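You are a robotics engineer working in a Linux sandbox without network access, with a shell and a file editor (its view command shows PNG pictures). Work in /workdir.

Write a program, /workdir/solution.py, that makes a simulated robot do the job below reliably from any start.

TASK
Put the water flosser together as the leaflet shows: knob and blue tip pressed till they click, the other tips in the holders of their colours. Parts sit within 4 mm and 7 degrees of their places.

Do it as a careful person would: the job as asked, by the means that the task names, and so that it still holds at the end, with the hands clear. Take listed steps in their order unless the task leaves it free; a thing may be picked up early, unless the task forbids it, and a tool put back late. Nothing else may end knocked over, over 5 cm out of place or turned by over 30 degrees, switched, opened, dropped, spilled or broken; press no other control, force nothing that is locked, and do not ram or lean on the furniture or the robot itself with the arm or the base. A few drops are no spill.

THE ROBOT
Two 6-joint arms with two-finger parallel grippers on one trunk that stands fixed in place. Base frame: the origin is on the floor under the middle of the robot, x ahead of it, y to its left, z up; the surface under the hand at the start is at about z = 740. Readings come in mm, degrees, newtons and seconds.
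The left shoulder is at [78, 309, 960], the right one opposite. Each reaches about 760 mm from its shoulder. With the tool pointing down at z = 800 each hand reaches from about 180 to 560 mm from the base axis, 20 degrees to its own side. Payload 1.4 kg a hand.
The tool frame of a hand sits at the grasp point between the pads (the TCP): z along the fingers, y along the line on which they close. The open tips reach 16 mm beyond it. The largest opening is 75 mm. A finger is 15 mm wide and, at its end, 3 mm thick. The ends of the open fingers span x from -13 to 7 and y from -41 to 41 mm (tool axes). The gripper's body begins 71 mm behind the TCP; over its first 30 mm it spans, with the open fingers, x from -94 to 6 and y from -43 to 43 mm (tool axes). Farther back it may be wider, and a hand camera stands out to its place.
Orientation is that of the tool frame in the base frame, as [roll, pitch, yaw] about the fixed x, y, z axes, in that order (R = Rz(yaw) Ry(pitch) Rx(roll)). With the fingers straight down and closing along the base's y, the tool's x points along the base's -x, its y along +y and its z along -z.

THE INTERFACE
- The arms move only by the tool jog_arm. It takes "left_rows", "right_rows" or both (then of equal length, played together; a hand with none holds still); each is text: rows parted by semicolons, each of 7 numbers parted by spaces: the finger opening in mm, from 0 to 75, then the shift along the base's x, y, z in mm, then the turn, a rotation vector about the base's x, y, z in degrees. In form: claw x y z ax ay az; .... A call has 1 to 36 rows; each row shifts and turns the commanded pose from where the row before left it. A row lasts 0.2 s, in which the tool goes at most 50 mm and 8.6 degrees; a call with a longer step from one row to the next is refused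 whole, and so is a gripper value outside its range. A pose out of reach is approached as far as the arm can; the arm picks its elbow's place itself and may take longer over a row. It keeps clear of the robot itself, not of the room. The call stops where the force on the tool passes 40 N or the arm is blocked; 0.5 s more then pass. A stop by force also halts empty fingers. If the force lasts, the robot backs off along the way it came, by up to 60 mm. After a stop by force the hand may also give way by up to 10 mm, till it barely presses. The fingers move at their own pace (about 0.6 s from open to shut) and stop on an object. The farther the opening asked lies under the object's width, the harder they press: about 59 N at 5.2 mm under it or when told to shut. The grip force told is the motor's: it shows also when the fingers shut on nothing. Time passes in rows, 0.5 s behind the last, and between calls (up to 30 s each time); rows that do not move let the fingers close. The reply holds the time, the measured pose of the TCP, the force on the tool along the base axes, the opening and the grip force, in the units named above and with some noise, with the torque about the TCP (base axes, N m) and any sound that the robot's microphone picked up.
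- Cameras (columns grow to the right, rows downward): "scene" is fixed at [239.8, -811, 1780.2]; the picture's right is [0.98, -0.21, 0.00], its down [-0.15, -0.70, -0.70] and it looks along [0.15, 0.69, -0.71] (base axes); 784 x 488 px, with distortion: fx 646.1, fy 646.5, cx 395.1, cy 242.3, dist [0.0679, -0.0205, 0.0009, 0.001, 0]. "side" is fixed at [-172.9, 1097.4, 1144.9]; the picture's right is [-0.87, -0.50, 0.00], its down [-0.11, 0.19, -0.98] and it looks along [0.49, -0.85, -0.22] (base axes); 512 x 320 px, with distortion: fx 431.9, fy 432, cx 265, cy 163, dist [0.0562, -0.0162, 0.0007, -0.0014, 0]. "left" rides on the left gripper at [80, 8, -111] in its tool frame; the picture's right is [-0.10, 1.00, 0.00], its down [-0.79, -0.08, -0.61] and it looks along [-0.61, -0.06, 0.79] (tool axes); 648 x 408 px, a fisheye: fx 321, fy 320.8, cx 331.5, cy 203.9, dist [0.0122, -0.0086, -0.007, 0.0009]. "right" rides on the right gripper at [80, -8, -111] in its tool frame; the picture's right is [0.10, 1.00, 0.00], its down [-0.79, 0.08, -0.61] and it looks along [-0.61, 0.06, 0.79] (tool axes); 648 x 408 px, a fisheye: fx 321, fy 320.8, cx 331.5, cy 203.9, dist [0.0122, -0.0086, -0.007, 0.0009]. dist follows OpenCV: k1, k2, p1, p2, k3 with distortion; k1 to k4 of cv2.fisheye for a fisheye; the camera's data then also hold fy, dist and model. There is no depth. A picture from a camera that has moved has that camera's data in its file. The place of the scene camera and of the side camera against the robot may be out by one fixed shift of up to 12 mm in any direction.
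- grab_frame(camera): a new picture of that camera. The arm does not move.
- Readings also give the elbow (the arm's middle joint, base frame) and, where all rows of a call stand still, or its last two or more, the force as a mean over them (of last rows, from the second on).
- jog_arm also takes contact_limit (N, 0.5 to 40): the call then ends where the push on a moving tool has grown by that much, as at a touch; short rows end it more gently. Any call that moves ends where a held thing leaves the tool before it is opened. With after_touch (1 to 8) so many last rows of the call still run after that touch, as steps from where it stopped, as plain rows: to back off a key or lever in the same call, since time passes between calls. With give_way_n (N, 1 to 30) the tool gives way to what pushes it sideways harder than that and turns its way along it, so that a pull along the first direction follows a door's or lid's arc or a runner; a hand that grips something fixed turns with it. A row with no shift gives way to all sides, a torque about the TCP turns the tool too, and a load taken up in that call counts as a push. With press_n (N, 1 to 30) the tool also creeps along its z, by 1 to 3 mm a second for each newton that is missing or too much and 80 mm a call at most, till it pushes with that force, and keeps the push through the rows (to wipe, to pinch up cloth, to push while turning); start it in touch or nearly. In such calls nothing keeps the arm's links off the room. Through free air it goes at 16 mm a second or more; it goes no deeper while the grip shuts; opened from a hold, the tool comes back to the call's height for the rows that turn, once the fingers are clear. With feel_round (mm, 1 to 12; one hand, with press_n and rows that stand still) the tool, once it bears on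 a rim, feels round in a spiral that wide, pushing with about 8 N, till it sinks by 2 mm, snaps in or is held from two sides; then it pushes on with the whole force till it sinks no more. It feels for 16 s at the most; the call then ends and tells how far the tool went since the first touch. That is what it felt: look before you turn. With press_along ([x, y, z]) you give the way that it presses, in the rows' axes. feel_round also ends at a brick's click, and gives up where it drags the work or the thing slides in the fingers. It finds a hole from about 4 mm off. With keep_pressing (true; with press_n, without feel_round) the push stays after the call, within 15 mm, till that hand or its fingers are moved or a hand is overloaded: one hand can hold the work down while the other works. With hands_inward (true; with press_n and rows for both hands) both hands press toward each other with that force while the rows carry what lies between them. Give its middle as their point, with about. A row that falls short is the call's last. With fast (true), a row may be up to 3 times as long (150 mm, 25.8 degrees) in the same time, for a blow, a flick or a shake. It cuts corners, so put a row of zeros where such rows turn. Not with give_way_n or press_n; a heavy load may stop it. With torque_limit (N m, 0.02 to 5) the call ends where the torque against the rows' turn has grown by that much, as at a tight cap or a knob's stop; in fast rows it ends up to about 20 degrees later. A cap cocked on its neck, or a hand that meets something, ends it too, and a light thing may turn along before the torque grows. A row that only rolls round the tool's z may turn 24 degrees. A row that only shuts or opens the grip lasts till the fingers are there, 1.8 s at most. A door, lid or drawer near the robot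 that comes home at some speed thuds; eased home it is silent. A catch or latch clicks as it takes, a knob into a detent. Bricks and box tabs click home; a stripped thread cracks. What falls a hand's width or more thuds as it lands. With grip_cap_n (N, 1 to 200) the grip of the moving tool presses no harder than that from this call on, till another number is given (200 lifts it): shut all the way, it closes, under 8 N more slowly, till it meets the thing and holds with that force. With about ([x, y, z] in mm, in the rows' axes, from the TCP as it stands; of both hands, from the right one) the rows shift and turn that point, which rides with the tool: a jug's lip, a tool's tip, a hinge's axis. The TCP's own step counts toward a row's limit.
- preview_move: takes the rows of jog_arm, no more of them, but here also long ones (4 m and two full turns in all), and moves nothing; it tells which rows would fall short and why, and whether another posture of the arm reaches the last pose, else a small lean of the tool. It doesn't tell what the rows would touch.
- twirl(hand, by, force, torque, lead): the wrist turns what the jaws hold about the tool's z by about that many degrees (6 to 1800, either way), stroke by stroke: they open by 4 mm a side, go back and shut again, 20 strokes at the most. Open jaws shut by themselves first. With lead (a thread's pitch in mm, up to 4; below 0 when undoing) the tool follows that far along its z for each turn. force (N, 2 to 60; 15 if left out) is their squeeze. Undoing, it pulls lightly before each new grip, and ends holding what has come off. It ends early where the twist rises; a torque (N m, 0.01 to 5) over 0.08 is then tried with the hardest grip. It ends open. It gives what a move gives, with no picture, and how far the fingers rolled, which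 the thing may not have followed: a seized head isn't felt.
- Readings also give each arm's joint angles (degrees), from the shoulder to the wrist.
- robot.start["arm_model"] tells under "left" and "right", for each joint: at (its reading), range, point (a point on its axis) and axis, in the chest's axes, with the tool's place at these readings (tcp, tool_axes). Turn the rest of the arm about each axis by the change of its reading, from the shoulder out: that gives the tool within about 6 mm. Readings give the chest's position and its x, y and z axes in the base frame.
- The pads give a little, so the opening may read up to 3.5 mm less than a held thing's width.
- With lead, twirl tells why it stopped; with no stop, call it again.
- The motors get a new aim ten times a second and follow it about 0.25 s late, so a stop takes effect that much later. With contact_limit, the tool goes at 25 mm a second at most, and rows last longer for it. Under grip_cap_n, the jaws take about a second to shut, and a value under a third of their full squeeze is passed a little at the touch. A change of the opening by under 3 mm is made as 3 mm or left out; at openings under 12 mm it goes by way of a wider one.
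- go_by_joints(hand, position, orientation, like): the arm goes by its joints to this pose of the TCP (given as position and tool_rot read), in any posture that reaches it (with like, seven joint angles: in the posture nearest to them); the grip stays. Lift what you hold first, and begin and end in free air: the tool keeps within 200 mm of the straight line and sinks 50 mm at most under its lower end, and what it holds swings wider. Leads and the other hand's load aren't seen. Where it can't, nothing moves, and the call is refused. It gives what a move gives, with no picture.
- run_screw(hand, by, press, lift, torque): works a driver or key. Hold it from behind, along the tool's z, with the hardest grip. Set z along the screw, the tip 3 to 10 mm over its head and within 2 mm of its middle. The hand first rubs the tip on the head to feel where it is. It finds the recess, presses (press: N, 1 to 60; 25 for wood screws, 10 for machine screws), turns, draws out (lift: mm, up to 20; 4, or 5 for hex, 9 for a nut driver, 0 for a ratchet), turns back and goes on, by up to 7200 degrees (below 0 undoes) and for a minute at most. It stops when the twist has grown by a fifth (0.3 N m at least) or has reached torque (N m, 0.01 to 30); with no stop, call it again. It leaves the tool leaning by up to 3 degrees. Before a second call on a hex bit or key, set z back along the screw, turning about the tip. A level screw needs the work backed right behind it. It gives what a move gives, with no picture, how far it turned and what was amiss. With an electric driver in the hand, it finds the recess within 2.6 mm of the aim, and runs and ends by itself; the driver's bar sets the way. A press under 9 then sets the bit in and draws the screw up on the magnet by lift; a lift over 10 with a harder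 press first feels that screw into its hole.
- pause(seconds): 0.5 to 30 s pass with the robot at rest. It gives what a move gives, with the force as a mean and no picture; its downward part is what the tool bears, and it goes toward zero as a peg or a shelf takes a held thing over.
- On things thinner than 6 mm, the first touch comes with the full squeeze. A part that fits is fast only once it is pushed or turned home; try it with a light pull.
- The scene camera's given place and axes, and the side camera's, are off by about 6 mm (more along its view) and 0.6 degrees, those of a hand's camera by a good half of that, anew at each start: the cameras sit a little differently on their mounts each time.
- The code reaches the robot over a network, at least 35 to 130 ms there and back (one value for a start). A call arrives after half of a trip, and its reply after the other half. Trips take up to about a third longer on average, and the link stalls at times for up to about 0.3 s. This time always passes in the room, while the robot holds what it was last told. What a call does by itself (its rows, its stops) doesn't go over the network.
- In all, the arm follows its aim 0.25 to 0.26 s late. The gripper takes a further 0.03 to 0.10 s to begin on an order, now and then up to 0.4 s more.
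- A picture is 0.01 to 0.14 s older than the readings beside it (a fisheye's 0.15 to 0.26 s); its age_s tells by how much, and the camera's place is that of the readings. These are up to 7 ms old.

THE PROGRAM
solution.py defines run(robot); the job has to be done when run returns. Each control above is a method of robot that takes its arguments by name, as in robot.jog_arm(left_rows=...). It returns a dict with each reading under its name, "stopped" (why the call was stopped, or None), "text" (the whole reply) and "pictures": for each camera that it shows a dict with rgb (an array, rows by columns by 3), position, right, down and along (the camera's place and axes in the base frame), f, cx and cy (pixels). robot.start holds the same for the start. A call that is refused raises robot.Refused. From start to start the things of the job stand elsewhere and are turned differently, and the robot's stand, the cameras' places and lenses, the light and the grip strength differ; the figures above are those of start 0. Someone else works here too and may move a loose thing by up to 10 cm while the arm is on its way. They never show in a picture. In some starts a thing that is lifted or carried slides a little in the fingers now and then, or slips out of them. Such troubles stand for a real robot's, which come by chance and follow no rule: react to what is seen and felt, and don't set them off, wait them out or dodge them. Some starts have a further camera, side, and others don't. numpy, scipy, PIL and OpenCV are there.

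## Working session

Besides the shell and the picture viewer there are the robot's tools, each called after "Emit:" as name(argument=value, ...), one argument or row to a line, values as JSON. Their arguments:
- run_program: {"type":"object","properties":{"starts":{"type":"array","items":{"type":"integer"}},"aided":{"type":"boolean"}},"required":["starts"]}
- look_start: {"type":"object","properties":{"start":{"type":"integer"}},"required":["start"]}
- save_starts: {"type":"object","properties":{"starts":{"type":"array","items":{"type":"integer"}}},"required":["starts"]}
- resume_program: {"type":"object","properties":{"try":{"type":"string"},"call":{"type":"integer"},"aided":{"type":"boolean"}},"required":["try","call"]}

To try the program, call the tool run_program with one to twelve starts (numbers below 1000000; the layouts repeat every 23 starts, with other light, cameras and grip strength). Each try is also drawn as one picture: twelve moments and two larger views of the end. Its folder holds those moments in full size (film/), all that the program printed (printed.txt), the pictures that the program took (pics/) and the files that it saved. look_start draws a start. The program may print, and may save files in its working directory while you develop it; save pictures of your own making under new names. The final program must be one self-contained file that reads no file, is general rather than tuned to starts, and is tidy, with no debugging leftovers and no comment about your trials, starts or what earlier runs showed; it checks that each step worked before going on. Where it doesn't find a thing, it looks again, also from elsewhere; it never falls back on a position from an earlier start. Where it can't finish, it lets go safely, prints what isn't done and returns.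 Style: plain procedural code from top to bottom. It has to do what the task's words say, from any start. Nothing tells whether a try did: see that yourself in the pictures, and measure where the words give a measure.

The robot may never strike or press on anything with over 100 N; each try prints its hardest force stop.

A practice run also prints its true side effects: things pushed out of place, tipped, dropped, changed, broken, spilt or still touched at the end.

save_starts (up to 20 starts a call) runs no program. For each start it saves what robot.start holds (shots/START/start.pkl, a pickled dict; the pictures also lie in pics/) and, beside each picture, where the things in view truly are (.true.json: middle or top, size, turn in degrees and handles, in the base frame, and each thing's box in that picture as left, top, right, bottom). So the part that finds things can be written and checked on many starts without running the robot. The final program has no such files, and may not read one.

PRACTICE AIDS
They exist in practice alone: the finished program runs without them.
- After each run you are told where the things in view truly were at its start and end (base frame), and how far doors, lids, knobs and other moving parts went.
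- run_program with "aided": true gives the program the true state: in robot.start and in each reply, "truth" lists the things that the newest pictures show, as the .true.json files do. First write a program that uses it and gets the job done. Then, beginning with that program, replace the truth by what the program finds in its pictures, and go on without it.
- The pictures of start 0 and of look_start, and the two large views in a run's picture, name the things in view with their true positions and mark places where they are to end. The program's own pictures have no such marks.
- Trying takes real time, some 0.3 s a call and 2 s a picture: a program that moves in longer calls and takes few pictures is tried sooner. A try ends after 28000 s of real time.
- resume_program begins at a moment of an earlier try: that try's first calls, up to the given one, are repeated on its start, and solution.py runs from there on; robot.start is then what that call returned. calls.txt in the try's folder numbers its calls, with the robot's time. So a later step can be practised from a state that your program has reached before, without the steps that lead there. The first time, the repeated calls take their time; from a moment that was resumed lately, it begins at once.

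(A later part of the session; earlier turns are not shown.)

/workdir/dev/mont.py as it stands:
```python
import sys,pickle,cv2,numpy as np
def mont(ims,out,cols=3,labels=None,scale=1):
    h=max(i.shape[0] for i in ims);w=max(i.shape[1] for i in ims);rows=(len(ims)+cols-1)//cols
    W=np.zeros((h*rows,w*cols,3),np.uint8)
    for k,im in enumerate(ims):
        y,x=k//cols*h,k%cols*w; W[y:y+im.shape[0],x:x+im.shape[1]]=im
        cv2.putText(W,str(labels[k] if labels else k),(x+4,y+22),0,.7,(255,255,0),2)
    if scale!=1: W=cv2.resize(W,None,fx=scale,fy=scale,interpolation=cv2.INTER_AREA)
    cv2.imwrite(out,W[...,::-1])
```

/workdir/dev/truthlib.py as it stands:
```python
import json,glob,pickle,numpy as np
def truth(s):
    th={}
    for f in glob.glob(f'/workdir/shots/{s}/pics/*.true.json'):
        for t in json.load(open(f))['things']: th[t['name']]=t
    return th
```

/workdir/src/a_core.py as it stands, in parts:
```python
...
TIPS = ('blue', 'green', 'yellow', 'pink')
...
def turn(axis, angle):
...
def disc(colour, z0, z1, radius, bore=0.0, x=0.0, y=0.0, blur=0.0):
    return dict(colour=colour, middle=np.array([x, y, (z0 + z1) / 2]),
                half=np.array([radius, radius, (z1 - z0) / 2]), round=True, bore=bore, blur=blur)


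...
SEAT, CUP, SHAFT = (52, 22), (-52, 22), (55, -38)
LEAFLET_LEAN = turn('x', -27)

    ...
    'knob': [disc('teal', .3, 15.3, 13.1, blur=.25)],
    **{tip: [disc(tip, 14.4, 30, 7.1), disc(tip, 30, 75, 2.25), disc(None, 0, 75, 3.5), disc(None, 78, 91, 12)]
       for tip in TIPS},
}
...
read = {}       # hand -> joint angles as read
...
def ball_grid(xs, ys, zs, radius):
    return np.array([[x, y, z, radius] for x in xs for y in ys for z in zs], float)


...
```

```bash
cd /workdir && cat src/c_plan.py && cat dev/lib.py dev/tools.py dev/t_plan.py
```

```text
# ---------------------------------------------------------------- room to move

SLAB = brick(None, 700, 835, 250, 880, x=40)
FAR = 60.0


def distance_to(solid, points):
    d = np.abs(points - solid['middle']) - solid['half']
    if solid['round']:
        across = length(points[..., :2] - solid['middle'][:2])
        wall = across - solid['half'][0]
        d = np.stack([np.maximum(wall, solid['bore'] - across) if solid['bore'] else wall, d[..., 2]], -1)
    return length(np.maximum(d, 0)) + np.minimum(d.max(-1), 0)


def gaps(balls, frames):
    """For each set of balls its least distance to the table, to the robot's slab and to each of these things."""
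    out = [(balls[..., 2] - balls[..., 3]).min(-1) - TABLE,
           (distance_to(SLAB, balls[..., :3]) - balls[..., 3]).min(-1)]
    for name, T in frames.items():
        local = apply(inv(T), balls[..., :3])
        low = np.min([solid['middle'] - solid['half'] for solid in SOLIDS[name]], 0)
        high = np.max([solid['middle'] + solid['half'] for solid in SOLIDS[name]], 0)
        near = np.maximum(low - local, local - high).max(-1) < FAR + balls[..., 3]
        gap = np.full(near.shape, FAR)
        gap[near] = np.min([distance_to(solid, local[near]) for solid in SOLIDS[name]], 0) - balls[near][:, 3]
        out.append(gap.min(-1))
    return np.minimum(np.stack(out, -1), FAR)


def part_balls(name):
    """Balls that cover a round part."""
    balls = []
    for solid in SOLIDS[name]:
        radius, half = solid['half'][0], solid['half'][2]
        size = max(min(radius, half, 12), 3)
        heights = solid['middle'][2] + np.linspace(-1, 1, int(2 * half / size) + 1) * max(half - size, 0)
        for a in np.arange(0, 6.28, .785) if radius > size + 1 else [0]:
            ring = max(radius - size, 0)
            balls.append(ball_grid([ring * np.cos(a)], [ring * np.sin(a)], heights, size))
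    return np.vstack(balls)


def held_by(hand):
    return next((name for name in THINGS if name in rest and parent[name] == hand), None)


def other_than(hand):
    return HANDS[1 - HANDS.index(hand)]


def strain(q):
    """Cost of a posture: infinite beyond the joints' limits, high near them."""
    spare = np.minimum(q - JOINT_LOW, JOINT_HIGH - q)
    cost = 3 * (ramp(spare, 22, 0) ** 2).sum(-1) + (q[..., 4] / 45) ** 2 + .4 * (q[..., 5] / 90) ** 2
    return np.where((spare > 0).all(-1), cost, np.inf)


def path_room(hand, path, width):
    """Least distance from everything at each posture, for the arm and what it holds."""
    frames, load = true_links(hand, path), held_by(hand)
    balls = body_balls(frames, width)
    if load:
        balls = np.concatenate([balls, placed(frames[-1] @ rest[load], part_balls(load))], -2)
    other = body_balls(true_links(other_than(hand)), opening[other_than(hand)])[2 * len(FINGER)::2]
    apart = length(balls[:, ::2, None, :3] - other[:, :3]) - balls[:, ::2, None, 3] - other[:, 3] - 30
    return np.minimum(gaps(balls, known(load)).min(-1), apart.min((1, 2)))


def route(hand, goal, width):
    """Waypoints in joint space that keep well clear, or as clear as the two ends allow; None if there are none."""
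    detours = [np.zeros(6)] + [size * np.array(way) for size in (7, 15, 26, 40)
                               for way in ((0, -1, 0, .6, 0, 0), (0, -1.3, .8, .4, 0, 0))]
    first, last = (np.clip(q + detours, np.minimum(JOINT_LOW, q), np.maximum(JOINT_HIGH, q)) for q in (read[hand], goal))
    best, least = None, np.inf
    for i, j in sorted(itertools.product(range(len(detours)), repeat=2), key=sum):
        corners = [read[hand], first[i], last[j], goal]
        path = np.vstack([np.linspace(a, b, int(np.abs((b - a) * [1, 1, 1, .6, .5, .3]).max() / 2) + 2)
                          for a, b in zip(corners, corners[1:])])
        room = path_room(hand, path, width)
        gone = np.r_[0, np.cumsum(length(np.diff(true_links(hand, path)[-1][:, :3, 3], axis=0)))]
        wanted = np.minimum(30, np.minimum(room[0] + .25 * gone, room[-1] + .25 * (gone[-1] - gone)) - 2)
        lack = (wanted - room).max()
        if lack < least and room.min() > min(8, room[0] - 2, room[-1] - 2):
            best, least = corners[1:], lack
        if least <= 0:
            break
    return best


# ---------------------------------------------------------------- grips

ORDER = ('knob', 'tank', 'lid', 'wand', 'blue', 'green', 'yellow', 'pink')
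# What each part goes onto, its frame there, and how far above that it first meets the rim.
PLACES = {'knob': ('base', shift(*SHAFT, 45), 8.5), 'tank': ('base', shift(*SEAT, 44), 12),
          'lid': ('tank', shift(z=97), 8), 'wand': ('base', shift(*CUP, 44), 24),
          'blue': ('wand', shift(z=105), 14),
          **{tip: ('base', shift(*xy, 45), 14) for tip, xy in HOLDERS.items()}}
# Where the fingers may take each part: the height of their lowest corner, the width there, the squeeze, a cost.
HOLDS = {'knob': [(4, 26, 200, 0)], 'lid': [(14, 15, 200, 0)], 'tank': [(55, 58, 25, 0), (75, 58, 25, .5)],
         'wand': [(62, 30, 200, 0), (82, 30, 200, .5)], 'base': [(50, 40, 200, 0)],
         **{tip: [(18, 14, 200, 0), (42, 4.5, 200, 1.5)] for tip in TIPS}}
TILTS = (-15, 0, 10, 20, 30, 40, 50, 60, 70)
SPINS = np.arange(0, 360, 12)
BACK = 70.0


def grip_frame(height, tilt):
    """The tool in a part's frame, leaning by tilt, with the part's axis well inside the pads."""
    inset = 13 * np.cos(tilt * RAD) - 5.5
    return shift(-inset, 0, height - 13 * min(0, np.sin(tilt * RAD))) @ turn('y', 180 - tilt) @ shift(-6, 0, -16)


def open_width(width):
    return min(75, width + 15)


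def rate(hand, tools, width, frames, rise):
    """Cost of each tool pose for taking or leaving a part: there, backed off along the fingers, and risen."""
    cost = np.zeros(len(tools))
    moves = [(shift(), shift(), 1), (shift(), shift(z=-BACK / 3), .3), (shift(), shift(z=-BACK), .3),
             (shift(z=rise), shift(), .3)]
    postures = [joints_to(hand, before @ tools @ after) for before, after, _ in moves]
    for q, (_, _, weight) in zip(postures, moves):
        cost += weight * strain(q)
    for q, (_, _, weight) in zip(postures, moves):
        fit_for_it = np.isfinite(cost)
        if fit_for_it.any():
            gap = gaps(body_balls(true_links(hand, q[fit_for_it]), width), frames)
            cost[fit_for_it] += np.where(gap.min(-1) > 1, weight * 3 * (ramp(gap, 14, 1) ** 2).sum(-1), np.inf)
    return cost


def grip_table(hand, name, T, frames):
    """Tool frames in the part's frame by kind of grip and spin about its axis, and their costs with the part at T."""
    grips = np.array([turn('z', SPINS) @ grip_frame(hold[0], tilt) for hold in HOLDS[name] for tilt in TILTS])
    costs = [rate(hand, (T @ group).reshape(-1, 4, 4), open_width(hold[1]), {**frames, name: T}, 40)
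             for hold, group in zip(HOLDS[name], np.split(grips, len(HOLDS[name])))]
    return grips, np.concatenate(costs).reshape(grips.shape[:2])


def plan_transfer(name, goal, start=None, frames=None, hands=HANDS):
    """The cheapest hand and grip with which the part can be taken where it is and left at the goal."""
    start = pose(name) if start is None else start
    frames = known(name) if frames is None else frames
    best = dict(cost=np.inf)
    for hand in hands:
        grips, taking = grip_table(hand, name, start, frames)
        if np.isfinite(taking).any():
            liking = [hold[3] + ((tilt - 22) / 28) ** 2 for hold in HOLDS[name] for tilt in TILTS]
            costs = taking.min(1) + grip_table(hand, name, goal, frames)[1].min(1) + liking
            kind = costs.argmin()
            if costs[kind] < best['cost']:
                best = dict(cost=costs[kind], hand=hand, grip=grips[kind, taking[kind].argmin()],
                            hold=HOLDS[name][kind // len(TILTS)])
    return best


def place_of(name):
    return pose(PLACES[name][0]) @ PLACES[name][1]
import sys,pickle,time,glob,json
sys.path.insert(0,'/workdir/dev')
from mont import mont
from truthlib import truth
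def load(g,*parts):
    for f in sorted(glob.glob('/workdir/src/[a-z]_*.py')):
        if not parts or f.split('/')[-1][0] in parts: exec(compile(open(f).read(),f,'exec'),g)
    exec(compile(open('/workdir/dev/tools.py').read(),'/workdir/dev/tools.py','exec'),g)
np.set_printoptions(precision=2,suppress=True,linewidth=200)
KEY={'flosser base':'base','tip block':'block','flosser tank':'tank','flosser tank lid':'lid','flosser wand':'wand','pressure knob':'knob','leaflet':'leaflet',**{t+' flosser tip':t for t in TIPS}}
def true_poses(things):
    P={}
    for t in things:
        k=KEY.get(t['name'])
        if not k: continue
        T=shift(*t['centre'][:2],t['foot_top_z'][0])@turn('z',t['yaw'])
        if k in TIPS: T=T@shift(0,2.2,0)
        if k=='leaflet': T=T@shift(0,-96,0)@LEAFLET_LEAN
        P[k]=T
    return P
def reset():
    cov[:]=0;parent.clear();rest.clear();read.clear();missing.clear()
    for v in error.values(): v[:]=0
def overlay(view,s=1):
    im=cv2.resize(view['picture']['rgb'],None,fx=s,fy=s,interpolation=cv2.INTER_CUBIC)
    for n,T in known().items():
        e=outline(view,n,T)
        for p in pixels_of(view,apply(T,e['points'])):
            if np.abs(p).max()<3000: cv2.circle(im,tuple(int(v) for v in np.round((p+.5)*s-.5)),0 if s<2 else 1,(255,0,255) if n in missing else (255,0,0),-1)
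    return im if view['node']=='scene' else np.ascontiguousarray(im[::-1,::-1])
def errs(P):
    o=[]
    for n in THINGS:
        if n not in rest: o.append(n+':NONE')
        elif n in P:
            d=pose(n)[:3,3]-P[n][:3,3]; y=wrap(2*(yaw_of(pose(n))-yaw_of(P[n])))/2 if n=='block' else wrap(yaw_of(pose(n))-yaw_of(P[n]))
            o.append('%s:%.0f'%(n,length(d))+('/%.0f'%y if n in('base','block','leaflet') else '')+('!!' if length(d)>22 else '')+('?' if n in missing else ''))
    return ' '.join(o)
def detail(view,name,size=400,pad=15):
    T=pose(name);e=outline(view,name,T);px=pixels_of(view,apply(T,e['points']))
    if len(px)<3: return np.zeros((size,size,3),np.uint8)
    tg=pixels_of(view,apply(T,e['points']+.1*e['along']))-px;nr=tg[:,::-1]*[1,-1]/length(tg)[:,None]
    nr*=np.sign(((pixels_of(view,apply(T,e['points']+.1*e['across']))-px)*nr).sum(1))[:,None]
    off,ok=seek(view,e['colour'],px,nr,3)
    H,W=view['rgb'].shape[:2];q=np.clip(px,0,[W,H]);c=(q.max(0)+q.min(0))/2;s=size/(np.ptp(q,axis=0).max()+2*pad)
    im=cv2.warpAffine(view['picture']['rgb'],np.array([[s,0,size/2-s*c[0]],[0,s,size/2-s*c[1]]]),(size,size),flags=cv2.INTER_CUBIC)
    f=lambda p:tuple(int(v) for v in np.round(np.clip((p-c)*s+size/2,-9999,9999)))
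    for p,n,o,k in zip(px,nr,off,ok):
        cv2.circle(im,f(p),1,(255,0,0) if not k else (0,255,0) if abs(o)<1 else (255,160,0),-1)
        if k and abs(o)>=1: cv2.circle(im,f(p+o*n),1,(0,0,255),-1)
    return im if view['node']=='scene' else np.ascontiguousarray(im[::-1,::-1])
def layout(s):
    reset(); d=pickle.load(open(f'/workdir/shots/{s}/start.pkl','rb')); start_filter(d)
    P=true_poses(truth(s).values()); P['leaflet']=pickle.load(open('/workdir/dev/leaf.pkl','rb'))[s]
    for n in P: settle(n,None,P[n],[.5]*6)
    return d
def describe(p):
    if not np.isfinite(p['cost']): return '   --     '
    g=p['grip']; return '%s%2.0f/%2.0f:%4.1f'%(p['hand'][0].upper(),p['hold'][0],180-lean_of(g),p['cost'])
from lib import *
load(globals(),'a','b','c')
for s in range(23):
    layout(s);t=time.time();o=[]
    for n in ORDER:
        o.append(describe(plan_transfer(n,place_of(n)))); settle(n,PLACES[n][0],PLACES[n][1],[.5]*6)
    print('%2d'%s,pose('base')[:2,3].astype(int),'%4.0f'%yaw_of(pose('base')),' '.join(o),'%.1fs'%(time.time()-t),flush=True)
```

View /workdir/start0/pics/000_scene.png

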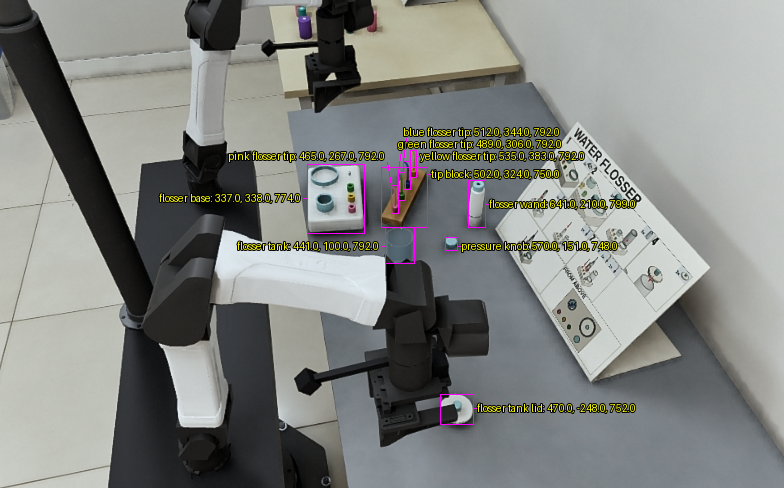

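```bash
cd /workdir && cat solution.py; ls runs/008_start10 runs/008_start10/pics | head -80; cat shots/0/pics/000_scene.true.json | head -c 3500; cat dev/truthlib.py dev/mont.py
```

```text
import time, pickle
import numpy as np
from scipy.spatial.transform import Rotation as Rot
np.set_printoptions(precision=1, suppress=True, linewidth=200)
FOOT={'left':np.array([60.,300.,960.]),'right':np.array([60.,-300.,960.])}
SIGN={'left':1,'right':-1}
L1,L2,L3=264.,252.2,74.
TOOL=np.array([44.,0,166.3]); FLIP=np.diag([-1.,1,-1])
def rx(a): c,s=np.cos(np.radians(a)),np.sin(np.radians(a)); return np.array([[1,0,0],[0,c,-s],[0,s,c]])
def ry(a): c,s=np.cos(np.radians(a)),np.sin(np.radians(a)); return np.array([[c,0,s],[0,1,0],[-s,0,c]])
def rz(a): c,s=np.cos(np.radians(a)),np.sin(np.radians(a)); return np.array([[c,-s,0],[s,c,0],[0,0,1]])
def joints(r,h):
    q=r[h+'_joint angles']; s=SIGN[h]
    return np.array([-s*q[0],q[1],q[3],q[4],s*(q[5]-90),s*q[6]])
def fk(h,q):
    a=np.radians([90-q[1],103.75-q[1]-q[2],90-q[1]-q[2]-q[3]]); L=np.array([L1,L2,L3])
    W=FOOT[h]+rz(q[0])@[20+L@np.cos(a),0,L@np.sin(a)]
    R=rz(q[0])@ry(q[1]+q[2]+q[3]-180)@rx(q[4])@rz(q[5])@FLIP
    return W+R@TOOL,R
def ik(h,p,R):
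    W=p-R@TOOL-FOOT[h]; az=np.degrees(np.arctan2(W[1],W[0]))
    M=rz(-az)@R@FLIP
    a6=np.degrees(np.arcsin(-M[1,2])); b=np.degrees(np.arctan2(M[0,2],M[2,2])); a7=np.degrees(np.arctan2(M[1,0],M[1,1]))
    e=np.radians(-90-b); u=np.hypot(W[0],W[1])-20-L3*np.cos(e); v=W[2]-L3*np.sin(e); d=np.hypot(u,v)
    if d>=L1+L2: return None
    e1=np.degrees(np.arctan2(v,u)+np.arccos((L1**2+d*d-L2**2)/(2*L1*d))); bend=180-np.degrees(np.arccos((L1**2+L2**2-d*d)/(2*L1*L2)))
    q2=90-e1; q4=bend+13.75
    return np.array([az,q2,q4,b+180-q2-q4,a6,a7])
def pose(r,h): return np.array(r[h+'_position']),Rot.from_euler('xyz',r[h+'_tool_rot'],degrees=True).as_matrix()
def grip_rot(az,tilt): return rz(az)@ry(-tilt)@FLIP
def rotvec(R): return Rot.from_matrix(R).as_rotvec(degrees=True)
def rows_for(h,p0,R0,p1,R1,claw,step=30,turn=7,joint=True):
    q0,q1=ik(h,p0,R0),ik(h,p1,R1)
    n=max(1,int(np.ceil(max(np.linalg.norm(p1-p0)/step,np.linalg.norm(rotvec(R1@R0.T))/turn,np.abs(q1-q0).max()/turn if joint else 0))))
    out=[];p,R=p0,R0
    for i in range(1,n+1):
        if joint: pn,Rn=fk(h,q0+(q1-q0)*i/n)
        else: pn=p0+(p1-p0)*i/n; Rn=Rot.from_rotvec(rotvec(R1@R0.T)*i/n,degrees=True).as_matrix()@R0
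        out.append([claw,*(pn-p),*rotvec(Rn@R.T)]); p,R=pn,Rn
    return out
def txt(rows): return ';'.join(' '.join('%.3f'%v for v in r) for r in rows)
LOG=[]
def run(robot):
    r=robot.start
    cmd={h:pose(r,h) for h in ('left','right')}
    def go(h,p,R,claw=75,**k):
        nonlocal r
        p=np.array(p,float)
        if ik(h,p+[8,0,0],R) is None: print('unreach',p); return False
        rows=rows_for(h,*cmd[h],p,R,claw,**k)
        for i in range(0,len(rows),36): r=robot.jog_arm(**{h+'_rows':txt(rows[i:i+36])})
        cmd[h]=(p,R)
        if r['stopped']: print(r['stopped'])
        print(h,joints(r,h),pose(r,h)[0]-p)
        return True
    def shot(*cs):
        r2=robot.pause(seconds=0.5)
        for c in cs: LOG.append((c,r2,robot.grab_frame(camera=c)))
    go('right',[400,-250,1000],grip_rot(20,30))
    go('right',[420,-140,1030],grip_rot(85,68))
    for az,t,w,p in ((0,0,75,[376,130,905]),(-90,0,75,[420,174,905]),(-90,0,20,[420,174,905]),(65,0,75,[401,90,905]),(-45,0,20,[389,161,905]),(0,0,20,[376,130,905]),(-25,40,20,[500,90,950])):
        go('left',p,grip_rot(az,t),w); shot('right','scene')
    go('left',[300,350,970],grip_rot(0,0))
    go('right',[400,-250,1000],grip_rot(20,30))
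    go('right',[330,-200,930],grip_rot(60,0)); shot('right')
    go('right',[330,-200,930],grip_rot(110,0)); shot('right')
    pickle.dump(LOG,open('log.pkl','wb'))
runs/008_start10:
calls.txt
film
film.png
log.pkl
pics
printed.txt
solution.py

runs/008_start10/pics:
000_left.json
000_left.png
000_right.json
000_right.png
000_scene.json
000_scene.png
000_side.json
000_side.png
006_right.json
006_right.png
007_scene.json
007_scene.png
010_right.json
010_right.png
011_scene.json
011_scene.png
014_right.json
014_right.png
015_scene.json
015_scene.png
019_right.json
019_right.png
020_scene.json
020_scene.png
023_right.json
023_right.png
025_scene.json
025_scene.png
028_right.json
028_right.png
029_scene.json
029_scene.png
032_right.json
032_right.png
033_scene.json
033_scene.png
039_right.json
039_right.png
043_right.json
043_right.png
{"time_s": 0.0, "things": [{"name": "flosser base", "centre": [337.0, 338.0, 774.0], "size": [190.0, 125.0, 68.0], "yaw": 83.0, "tilt": 0, "foot_top_z": [740.0, 808.0], "box": [307, 164, 364, 233]}, {"name": "flosser tank", "centre": [441.0, 100.0, 792.0], "size": [58.0, 58.0, 105.0], "yaw": 16.0, "tilt": 0, "foot_top_z": [740.0, 845.0], "box": [385, 227, 414, 263]}, {"name": "flosser tank lid", "centre": [470.0, -248.0, 752.0], "size": [58.0, 58.0, 25.0], "yaw": -35.0, "tilt": 0, "foot_top_z": [740.0, 765.0], "box": [440, 394, 473, 424]}, {"name": "flosser wand", "centre": [641.0, 210.0, 799.0], "size": [30.0, 30.0, 119.0], "yaw": 132.0, "tilt": 0, "foot_top_z": [740.0, 859.0], "box": [468, 180, 485, 227]}, {"name": "pink flosser tip", "centre": [465.0, 267.0, 792.0], "size": [14.0, 18.0, 91.0], "yaw": -121.0, "tilt": 0, "foot_top_z": [746.0, 838.0], "box": [391, 185, 398, 213]}, {"name": "yellow flosser tip", "centre": [535.0, 383.0, 792.0],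 "size": [14.0, 18.0, 91.0], "yaw": -121.0, "tilt": 0, "foot_top_z": [746.0, 838.0], "box": [410, 150, 416, 177]}, {"name": "green flosser tip", "centre": [489.0, 306.0, 792.0], "size": [14.0, 18.0, 91.0], "yaw": -121.0, "tilt": 0, "foot_top_z": [746.0, 838.0], "box": [398, 172, 405, 200]}, {"name": "pressure knob", "centre": [570.0, 151.0, 748.0], "size": [26.0, 26.0, 16.0], "yaw": 141.0, "tilt": 0, "foot_top_z": [740.0, 756.0], "box": [445, 237, 457, 250]}, {"name": "blue flosser tip", "centre": [512.0, 344.0, 792.0], "size": [14.0, 18.0, 91.0], "yaw": -121.0, "tilt": 0, "foot_top_z": [746.0, 838.0], "box": [403, 161, 410, 189]}, {"name": "tip block", "centre": [502.0, 324.0, 750.0], "size": [190.0, 50.0, 20.0], "yaw": -121.0, "tilt": 0, "foot_top_z": [740.0, 760.0], "box": [381, 167, 427, 227]}]}import json,glob,pickle,numpy as np
def truth(s):
    th={}
    for f in glob.glob(f'/workdir/shots/{s}/pics/*.true.json'):
        for t in json.load(open(f))['things']: th[t['name']]=t
    return th
import sys,pickle,cv2,numpy as np
def mont(ims,out,cols=3,labels=None,scale=1):
    h=max(i.shape[0] for i in ims);w=max(i.shape[1] for i in ims);rows=(len(ims)+cols-1)//cols
    W=np.zeros((h*rows,w*cols,3),np.uint8)
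    for k,im in enumerate(ims):
        y,x=k//cols*h,k%cols*w; W[y:y+im.shape[0],x:x+im.shape[1]]=im
        cv2.putText(W,str(labels[k] if labels else k),(x+4,y+22),0,.7,(255,255,0),2)
    if scale!=1: W=cv2.resize(W,None,fx=scale,fy=scale,interpolation=cv2.INTER_AREA)
    cv2.imwrite(out,W[...,::-1])
```

```bash
cd /workdir && cat > /tmp/m1.py <<'E'
import sys; sys.path.insert(0,'dev')
from mont import mont
import cv2,glob
fs=['runs/008_start10/pics/%s_right.png'%n for n in ('006','010','014','032')]
mont([cv2.imread(f)[::-1,::-1,::-1].copy() for f in fs],'pics/m.png',cols=2)
E
python /tmp/m1.py; ls runs/*/pics | grep png | tr '\n' ' '
```

```text
000_left.png 000_right.png 000_scene.png 000_side.png 000_left.png 000_right.png 000_scene.png 000_side.png 000_left.png 000_right.png 000_scene.png 000_side.png 003_right.png 006_right.png 008_right.png 010_right.png 012_right.png 019_left.png 021_left.png 023_left.png 026_left.png 028_left.png 000_left.png 000_right.png 000_scene.png 000_side.png 003_left.png 007_left.png 010_left.png 014_left.png 018_left.png 021_left.png 025_left.png 028_left.png 032_left.png 035_left.png 039_left.png 044_left.png 047_left.png 051_left.png 054_left.png 058_left.png 062_left.png 066_left.png 070_left.png 073_left.png 077_left.png 082_left.png 085_left.png 089_left.png 094_left.png 097_left.png 101_left.png 106_right.png 109_right.png 113_right.png 116_right.png 121_right.png 124_right.png 128_right.png 131_right.png 133_scene.png 000_left.png 000_right.png 000_scene.png 000_side.png 003_left.png 006_left.png 008_left.png 010_left.png 013_left.png 015_left.png 016_side.png 000_left.png 000_right.png 000_scene.png 000_side.png 006_right.png 007_scene.png 010_right.png 011_scene.png 014_right.png 015_scene.png 019_right.png 020_scene.png 023_right.png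 025_scene.png 028_right.png 029_scene.png 032_right.png 033_scene.png 039_right.png 043_right.png 
```

View /workdir/pics/m.png

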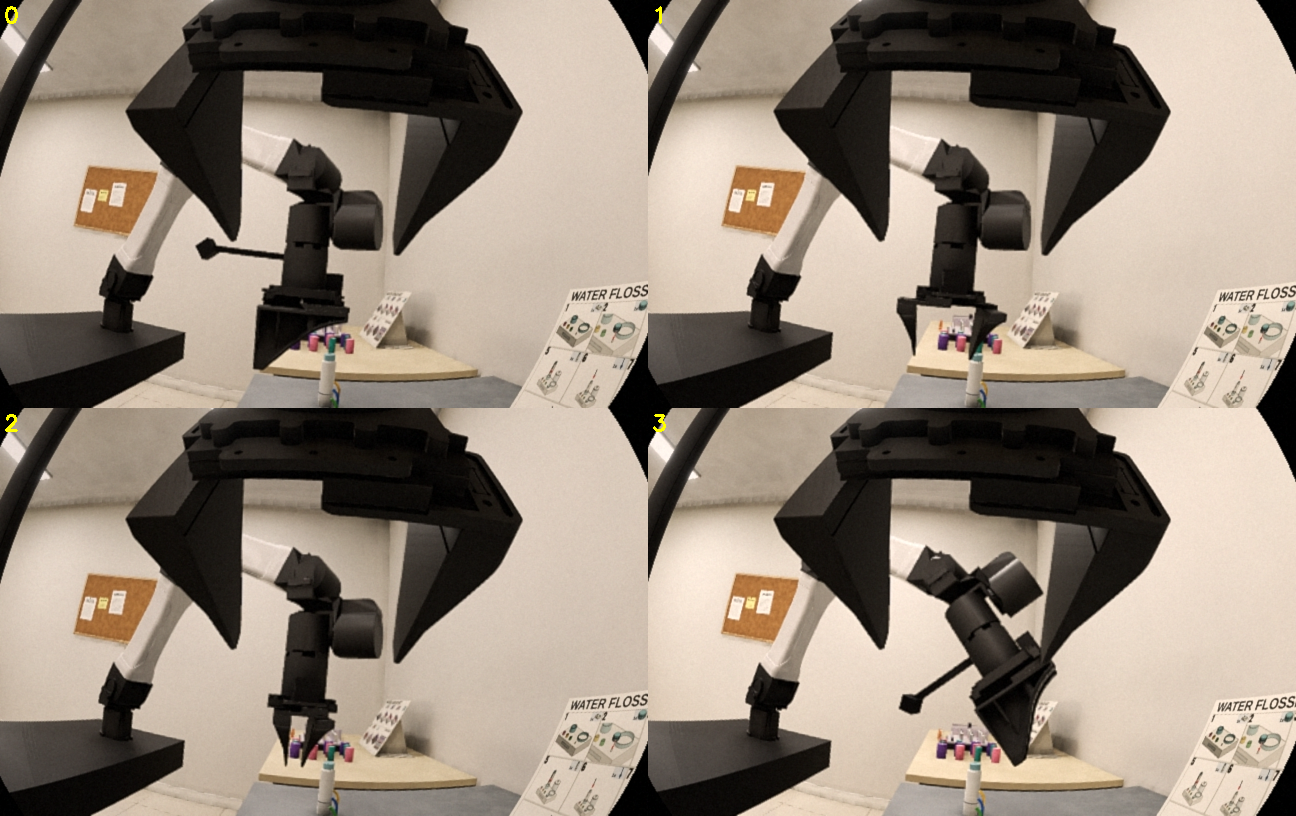

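```bash
cd /workdir && cat > /tmp/m1.py <<'E'
import sys; sys.path.insert(0,'dev')
from mont import mont
from truthlib import truth
import cv2,glob
fs=sorted(glob.glob('runs/006_start0/pics/*_left.png'))[1:25:2]
mont([cv2.imread(f)[::-1,::-1,::-1].copy() for f in fs],'pics/m.png',cols=3,labels=[f.split('/')[-1][:3] for f in fs],scale=.75)
for s in range(23):
    t=truth(s); print(s,t['tip block']['yaw'],[t[c+' flosser tip']['yaw'] for c in ('blue','green','yellow','pink') if c+' flosser tip' in t], t['pressure knob']['yaw'], t['flosser base']['yaw'])
E
python /tmp/m1.py
```

```text
0 -121.0 [-121.0, -121.0, -121.0, -121.0] 141.0 83.0
1 -80.0 [-80.0, -80.0, -80.0, -80.0] 66.0 89.0
2 -66.0 [-66.0, -66.0, -66.0, -66.0] 27.0 149.0
3 -113.0 [-113.0, -113.0, -113.0, -113.0] 80.0 111.0
4 -113.0 [-113.0, -113.0, -113.0, -113.0] -121.0 93.0
5 -95.0 [-95.0, -95.0, -95.0, -95.0] 68.0 159.0
6 -73.0 [-73.0, -73.0, -73.0, -73.0] -47.0 -58.0
7 -95.0 [-95.0, -95.0, -95.0, -95.0] -79.0 -118.0
8 -65.0 [-65.0, -65.0, -65.0, -65.0] 139.0 -139.0
9 -112.0 [-112.0, -112.0, -112.0, -112.0] -86.0 109.0
10 -99.0 [-99.0, -99.0, -99.0, -99.0] -58.0 -72.0
11 -88.0 [-88.0, -88.0, -88.0, -88.0] 8.0 -85.0
12 -128.0 [-128.0, -128.0, -128.0, -128.0] 21.0 -39.0
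13 -66.0 [-66.0, -66.0, -66.0, -66.0] 40.0 105.0
14 -91.0 [-91.0, -91.0, -91.0, -91.0] 26.0 49.0
15 -69.0 [-69.0, -69.0, -69.0, -69.0] -30.0 169.0
16 -112.0 [-112.0, -112.0, -112.0, -112.0] -104.0 95.0
17 -102.0 [-102.0, -102.0, -102.0, -102.0] -74.0 -93.0
18 -78.0 [-78.0, -78.0, -78.0, -78.0] -123.0 178.0
19 -113.0 [-113.0, -113.0, -113.0, -113.0] -121.0 115.0
20 -99.0 [-99.0, -99.0, -99.0, -99.0] -169.0 -91.0
21 -87.0 [-87.0, -87.0, -87.0, -87.0] 33.0 179.0
22 -104.0 [-104.0, -104.0, -104.0, -104.0] -171.0 -166.0
```

View /workdir/pics/m.png

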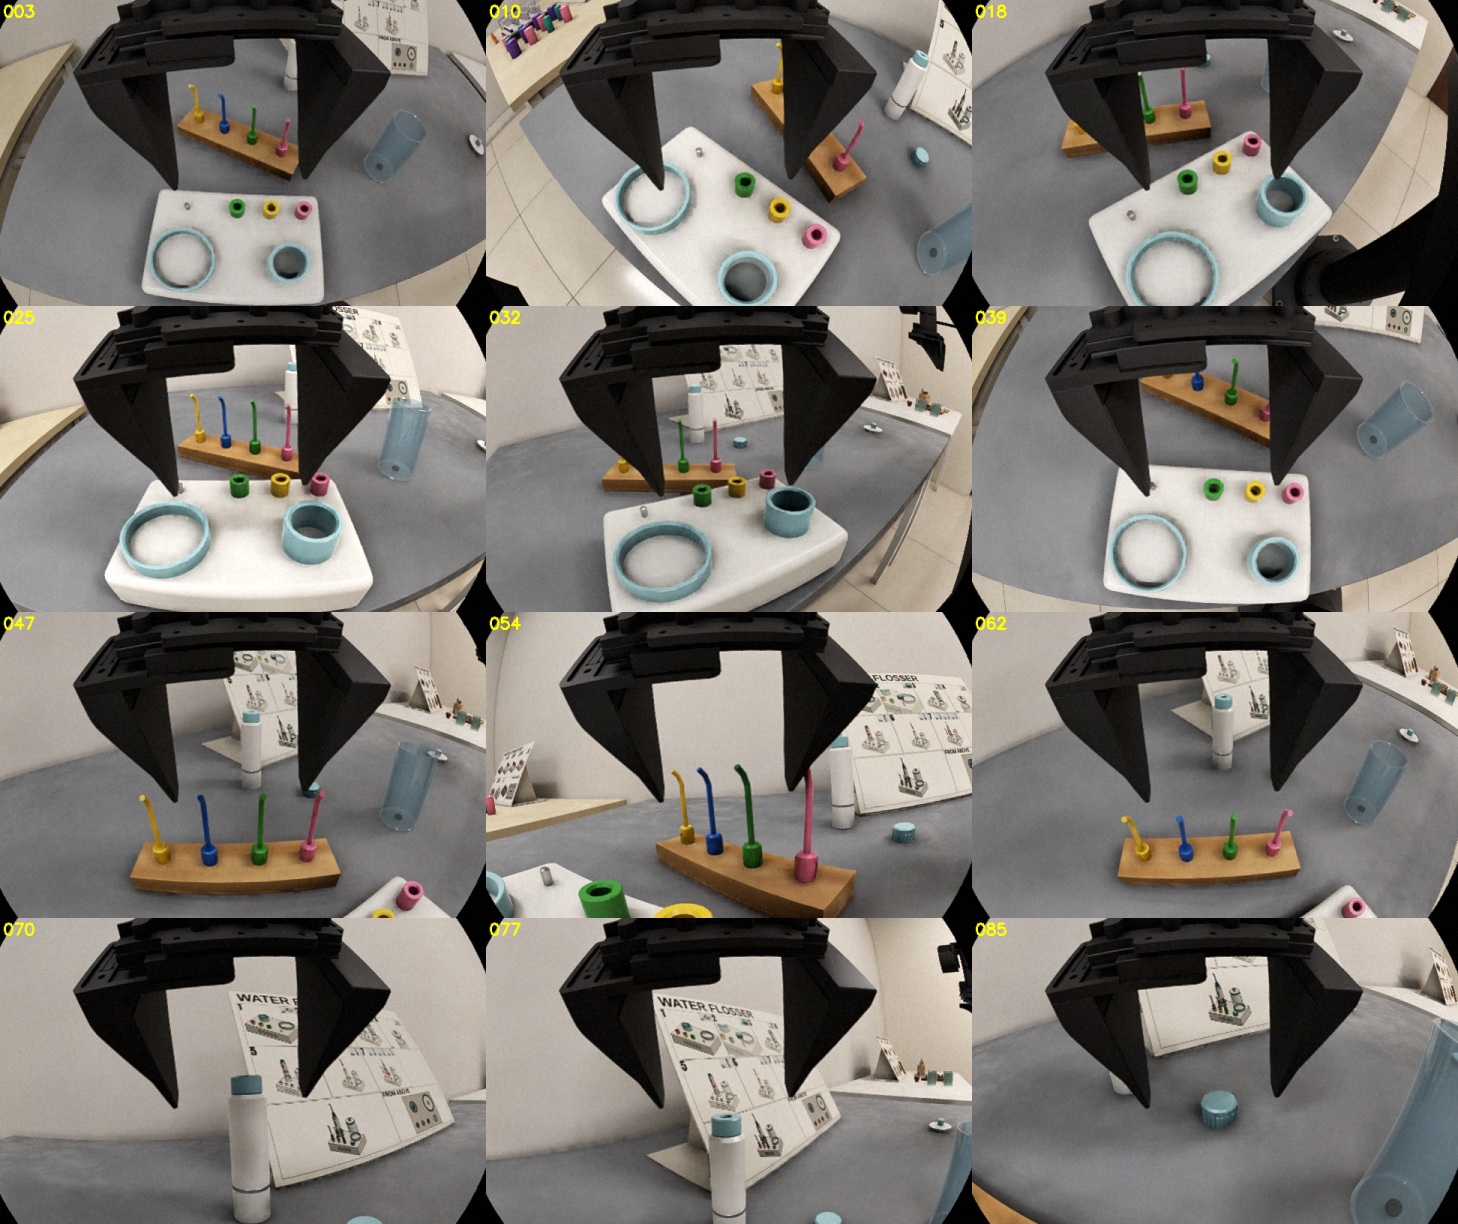

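```bash
cd /workdir && python - <<'E'
import re
p='src/a_core.py'; s=open(p).read()
s=s.replace("LEAFLET_LEAN = turn('x', -27)","LEAFLET_LEAN = turn('x', -30.5)")
s=s.replace("""    **{tip: [disc(tip, 14.4, 30, 7.1), disc(tip, 30, 75, 2.25), disc(None, 0, 75, 3.5), disc(None, 78, 91, 12)]
       for tip in TIPS},""","""    **{tip: [disc(tip, 14.4, 30, 7.1), disc(tip, 30, 75, 2.25), disc(None, 0, 14, 3.5), disc(None, 75, 83, 4),
             *[disc(None, 83, 91, 3, y=y) for y in (-8, -3, 3, 8)]] for tip in TIPS},""")
open(p,'w').write(s)
p='src/c_plan.py'; s=open(p).read()
s=s.replace("""            balls.append(ball_grid([ring * np.cos(a)], [ring * np.sin(a)], heights, size))""","""            x, y = solid['middle'][:2] + ring * np.array([np.cos(a), np.sin(a)])
            balls.append(ball_grid([x], [y], heights, size))""")
open(p,'w').write(s)
E
python dev/t_plan.py
```

```text
 0 [337 338]   83 L 4/30: 4.4 L55/20: 2.4 L14/50: 8.2 L82/30: 2.7 L42/20: 6.2 L42/10: 5.7 L18/15: 8.2 L18/15: 8.0 1.8s
 1 [659 -39]   89    --      R55/50: 3.1 L14/50: 5.8 L82/60: 4.0    --         --         --         --      1.1s
 2 [598 -21]  149 R 4/40: 4.8 R55/40: 2.6 R14/30: 5.1 L82/60: 4.9 R42/50: 7.3 L18/50: 8.5    --         --      1.4s
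 3 [480  22]  111 R 4/40: 5.9 R55/40: 2.7 R14/30: 4.9 L82/30: 2.2 L42/40: 7.5 L42/20: 6.4    --      R18/50: 9.7 1.5s
 4 [626  20]   93 L 4/50: 6.0 L55/40: 2.6 R14/50: 6.0 R62/40: 2.5 L42/50: 7.7    --         --      R18/50:11.9 1.6s
 5 [423 122]  159 R 4/40: 4.9 R55/20: 2.4 R14/30: 4.9 L82/20: 2.2 L42/30: 8.8 L42/10: 6.7 L42/10:10.5 L18/10:11.6 2.0s
 6 [538  86]  -58 R 4/30: 4.7 L55/40: 2.7 R14/50: 5.7 L82/20: 2.2 L42/30: 7.3 L42/30: 6.6 R18/50: 8.4 R18/50: 7.6 2.4s
 7 [522  42] -118 R 4/50: 5.7 R55/30: 2.4 R14/30: 4.9 L62/50: 3.5 L42/50: 5.7 L42/30: 5.4 L42/50: 6.4 L42/50: 6.4 1.6s
 8 [520  23] -139 L 4/20: 4.5 R55/20: 2.4 R14/30: 4.9 L62/30: 2.4 L42/40: 8.3 L42/30: 5.7 L42/30: 9.0 L42/40: 8.2 2.2s
 9 [336 -26]  109 R 4/10: 4.9 L55/30: 2.4 R14/30: 4.9 L82/20: 2.2 L42/30: 8.3 L42/10: 6.1 L42/10:10.5 R18/40: 9.7 2.4s
10 [634  -6]  -72 R 4/40: 4.7 R55/50: 3.2 R14/50: 6.2 L62/40: 2.9 L42/50: 7.4 L18/50: 5.6 L18/50: 5.2 L18/50: 5.2 1.7s
11 [630 131]  -85 R 4/50: 5.8 L55/50: 3.2 L14/50: 5.7 L62/40: 2.6 L42/40: 6.6 L42/30: 5.5 L42/40: 6.9 L42/40: 6.8 1.5s
12 [500  66]  -39 L 4/40: 5.3 L55/30: 2.4 L14/50: 8.2 L82/40: 2.5 L42/30: 8.7 L42/30: 8.1 L18/50: 6.6 L18/50: 6.0 1.7s
13 [497  94]  105 L 4/30: 4.4 R55/40: 2.6 L14/40: 5.4 L82/30: 2.2 L42/30: 6.7 L42/20: 6.0 L18/20:15.4 R18/50: 8.9 1.8s
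14 [ 420 -138]   49 R 4/40: 5.5 R55/20: 2.4 R14/20: 4.9 L82/30: 2.2 L42/40: 6.0 R42/20: 7.5 R18/50: 9.1 R18/50: 7.4 2.6s
15 [521 -63]  169 R 4/20: 4.6 L55/30: 2.4 R14/30: 4.9 L82/50: 4.3    --      L42/30: 8.3    --         --      1.9s
16 [493   4]   95 L 4/30: 4.5 R75/30: 2.5 R14/30: 4.9 L82/30: 2.2 L42/40: 7.2 L42/30:10.6    --      R18/50: 9.9 1.7s
17 [591  93]  -93 L 4/30: 4.5 L75/70: 7.1 L14/50: 5.8 L62/30: 2.4 L42/40: 5.8 L42/30: 5.6 L18/50: 6.0 L18/50: 6.1 1.6s
18 [510  74]  178 R 4/30: 4.5 R55/30: 2.4 R14/30: 4.9 L82/50: 3.1 L42/40: 8.1 L18/50: 6.3 L42/40: 9.4 L42/50:11.0 1.5s
19 [616  -1]  115 L 4/40: 5.5 L55/30: 2.5 L14/40: 5.2 L82/50: 3.2 L42/60: 9.7    --         --         --      1.4s
20 [569 129]  -91 L 4/20: 4.5 L55/40: 2.7 R14/50: 5.9 L82/30: 2.2 L42/40: 5.8 L42/30: 5.4 L42/40: 6.9 L42/40: 6.9 2.2s
21 [558 144]  179 L 4/30: 4.6 L55/20: 2.4 L14/30: 4.9 L62/40: 2.7 L42/40: 9.3 L42/30: 7.2 L18/20:14.1    --      1.8s
22 [532 123] -166 L 4/40: 4.8 R55/30: 2.5 L14/30: 4.9 L82/30: 2.2 L42/40: 7.8 L42/30: 6.5 L42/40: 9.1 L42/40: 9.0 1.6s
```

```bash
cd /workdir && cut -c1-260 runs/007_start0/printed.txt | tail -40; sed -n '/def run/,$p' runs/007_start0/solution.py; cut -c1-300 runs/007_start0/calls.txt | tail -20
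```

```text
 p [311.0, 298.9, 808.0] dq [-0.3  1.1  1.  -2.  -2.8  0.8] F [0.5, 4.7, 1.2] [0.0, -0.01, 0.03] 75.0 0.1
grip p [323.5, 301.6, 806.9] dq [-1.1  0.9  0.8  1.3 -2.7  0.8] F [1.4, 6.3, 4.6] [-0.26, 0.0, 0.01] 39.8 55.7
{'name': 'flosser base', 'centre': [353.0, 353.0, 774.0], 'size': [190.0, 125.0, 68.0], 'yaw': 84.0, 'tilt': 0, 'foot_top_z': [740.0, 808.0]}
drag p [328.9, 324.8, 805.0] dq [ 1.6  1.6 -0.5  1.9  1.6  2.1] F [-2.7, -5.3, 3.8] [0.62, -0.09, -0.28] 39.6 54.2
{'name': 'flosser base', 'centre': [352.0, 375.0, 774.0], 'size': [190.0, 125.0, 68.0], 'yaw': 93.0, 'tilt': 0, 'foot_top_z': [740.0, 808.0]}
drag p [341.4, 371.3, 804.5] dq [ 1.5  1.1 -0.3  2.2  1.7  1.9] F [-1.8, -4.9, 1.8] [0.66, 0.04, -0.37] 39.6 54.3
{'name': 'flosser base', 'centre': [349.0, 424.0, 774.0], 'size': [190.0, 125.0, 68.0], 'yaw': 109.0, 'tilt': 0, 'foot_top_z': [740.0, 808.0]}
drag p [350.1, 418.4, 804.4] dq [ 1.4  1.3 -0.5  2.   1.2  1.8] F [-0.8, -4.7, 1.5] [0.48, 0.13, -0.3] 39.6 53.8
{'name': 'flosser base', 'centre': [342.0, 469.0, 774.0], 'size': [190.0, 125.0, 68.0], 'yaw': 125.0, 'tilt': 0, 'foot_top_z': [740.0, 808.0]}
lift p [328.5, 411.7, 825.7] dq [ 0.7 -3.1 -2.5  2.   1.3  0.3] F [0.4, -0.1, -11.1] [-0.33, -0.18, -0.1] 39.2 51.9
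{'name': 'flosser base', 'centre': [317.0, 459.0, 792.0], 'size': [190.0, 125.0, 68.0], 'yaw': 127.0, 'tilt': 5, 'foot_top_z': [752.0, 832.0]}
down p [339.0, 420.3, 805.8] dq [ 0.6  0.9  0.4 -1.5  0.1  0.1] F [-0.6, -1.6, 1.3] [0.29, 0.02, -0.01] 39.2 51.7
press p [425.8, -398.9, 778.7] dq [-0.5  0.9  0.8 -0.7  0.3 -0.5] F [0.6, 0.6, 1.1] [0.03, 0.07, 0.06] 0.0 44.7
press p [426.4, -399.2, 775.3] dq [-0.5  1.4  0.7 -0.8  0.3 -0.5] F [0.2, -0.5, 2.2] [-0.02, 0.03, 0.08] 0.0 44.8
press p [426.6, -399.4, 768.5] dq [-0.5  1.2  0.8 -0.9  0.3 -0.5] F [0.6, -0.5, 2.7] [-0.04, 0.05, 0.02] 0.0 45.6
press p [427.1, -399.7, 762.5] dq [-0.5  1.1  0.9 -0.8  0.3 -0.5] F [0.7, 0.8, 2.5] [-0.01, 0.03, 0.04] 0.0 45.5
press p [426.6, -399.5, 756.8] dq [-0.4  1.3  0.8 -0.9  0.3 -0.5] F [0.2, -0.5, 2.0] [0.01, 0.08, 0.03] 0.0 45.4
press p [427.4, -399.9, 755.6] dq [-0.4  1.9  0.9 -1.5  0.3 -0.5] F [-1.1, 1.7, 5.7] [0.04, 0.1, 0.05] 0.0 45.3
press p [427.4, -399.9, 755.4] dq [-0.4  2.7  1.  -2.4  0.3 -0.5] F [-2.0, 1.3, 9.1] [-0.02, 0.04, 0.06] 0.0 45.6
press p [427.3, -399.9, 755.1] dq [-0.4  3.5  1.  -3.2  0.3 -0.5] F [-2.7, 1.2, 11.9] [-0.03, 0.09, 0.07] 0.0 45.7
press p [427.2, -399.9, 754.7] dq [-0.4  4.3  1.1 -4.1  0.3 -0.5] F [-3.9, 2.4, 15.3] [0.0, 0.07, 0.05] 0.0 45.3
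press p [562.0, -406.8, 779.7] dq [ 0.4  0.9  0.9 -1.3  0.6 -0.6] F [0.6, -1.9, 1.8] [-0.03, 0.04, -0.01] 0.0 45.5
press p [565.1, -407.2, 780.4] dq [ 0.4  1.6  1.  -1.3  0.6 -0.6] F [0.0, -0.4, 2.2] [-0.03, 0.05, 0.03] 0.0 44.9
press p [564.5, -407.1, 773.0] dq [ 0.4  1.4  1.1 -1.6  0.6 -0.6] F [0.5, -0.7, 2.2] [-0.05, 0.11, 0.05] 0.0 45.1
press p [565.4, -407.1, 767.1] dq [ 0.4  1.4  1.2 -1.5  0.6 -0.6] F [-0.3, 0.1, 2.4] [-0.04, 0.06, -0.03] 0.0 45.4
press p [565.6, -407.1, 761.7] dq [ 0.4  1.4  1.2 -1.6  0.6 -0.6] F [1.2, -1.1, 2.3] [-0.06, 0.04, 0.03] 0.0 46.3
press p [565.2, -406.9, 753.8] dq [ 0.4  1.2  1.3 -1.6  0.6 -0.6] F [0.3, -1.1, 2.4] [-0.05, 0.09, 0.0] 0.0 45.7
press p [566.8, -407.4, 751.7] dq [ 0.4  1.7  1.2 -1.6  0.6 -0.6] F [-0.9, -1.0, 4.0] [0.01, 0.08, 0.01] 0.0 45.3
press p [566.8, -407.3, 751.4] dq [ 0.4  2.6  1.1 -2.4  0.6 -0.6] F [-2.8, -0.4, 7.4] [0.0, 0.04, 0.04] 0.0 44.9
press p [567.0, -407.4, 751.2] dq [ 0.4  3.4  1.1 -3.2  0.6 -0.6] F [-5.7, -0.1, 10.4] [0.04, 0.09, 0.05] 0.0 45.9
def run(robot):
    r=robot.start
    cmd={h:pose(r,h) for h in ('left','right')}
    def go(h,p,R,claw=75,opt={},**k):
        nonlocal r
        p=np.array(p,float)
        rows=rows_for(h,*cmd[h],p,R,claw,**k)
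        for i in range(0,len(rows),36): r=robot.jog_arm(**{h+'_rows':txt(rows[i:i+36])},**opt)
        cmd[h]=(p,R)
        if r['stopped']: print(r['stopped'])
    def show(h,tag=''):
        np.set_printoptions(precision=1)
        print(tag,'p',r[h+'_position'],'dq',ik(h,*cmd[h])-joints(r,h),'F',r[h+'_force'],r[h+'_wrist_torque'],r[h+'_grip_width'],r[h+'_grip_force'])
    h='left'; R=grip_rot(-20,10)
    go(h,[309,289,880],R); go(h,[309,289,800],R); show(h); robot.grab_frame(camera='left')
    go(h,[309,289,800],R,0); show(h,'grip'); x=robot.grab_frame(camera='left');print(x['truth'][0])
    for k in range(1,4):
        go(h,[309+10*k,289+45*k,800],grip_rot(-20+15*k,10),0,step=10,turn=3); show(h,'drag'); x=robot.grab_frame(camera='left');print(x['truth'][0])
    R=cmd[h][1]
    go(h,[339,424,850],R,0,step=10); show(h,'lift'); x=robot.grab_frame(camera='left');print(x['truth'][0]);robot.grab_frame(camera='side')
    go(h,[339,424,800],R,0,step=10); show(h,'down')
    go(h,[339,424,800],R,75); go(h,[339,424,900],R,75)
    h='right'; FR=[]
    for p,t in (([420,-400,770],0),([560,-400,770],35)):
        R=grip_rot(-10,t); p=np.array(p,float)
        go(h,p+[0,0,80],R,0); go(h,p,R,0)
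        for k in range(9):
            go(h,p-[0,0,6*k],R,0); show(h,'press'); FR.append((ik(h,*cmd[h]),joints(r,h),r[h+'_force'],r[h+'_wrist_torque']))
        go(h,p+[0,0,80],R,0)
    pickle.dump(FR,open('fr.pkl','wb'))
22 22.3 s jog_arm
23 23.2 s jog_arm
24 24.0 s jog_arm
25 24.9 s jog_arm
26 25.7 s jog_arm
27 26.6 s jog_arm
28 27.4 s jog_arm
29 29.0 s jog_arm
30 30.9 s jog_arm
31 32.1 s jog_arm
32 32.9 s jog_arm
33 33.8 s jog_arm
34 34.6 s jog_arm
35 35.5 s jog_arm
36 36.3 s jog_arm
37 37.1 s jog_arm
38 38.0 s jog_arm
39 38.8 s jog_arm
40 39.7 s jog_arm
41 41.3 s jog_arm
```

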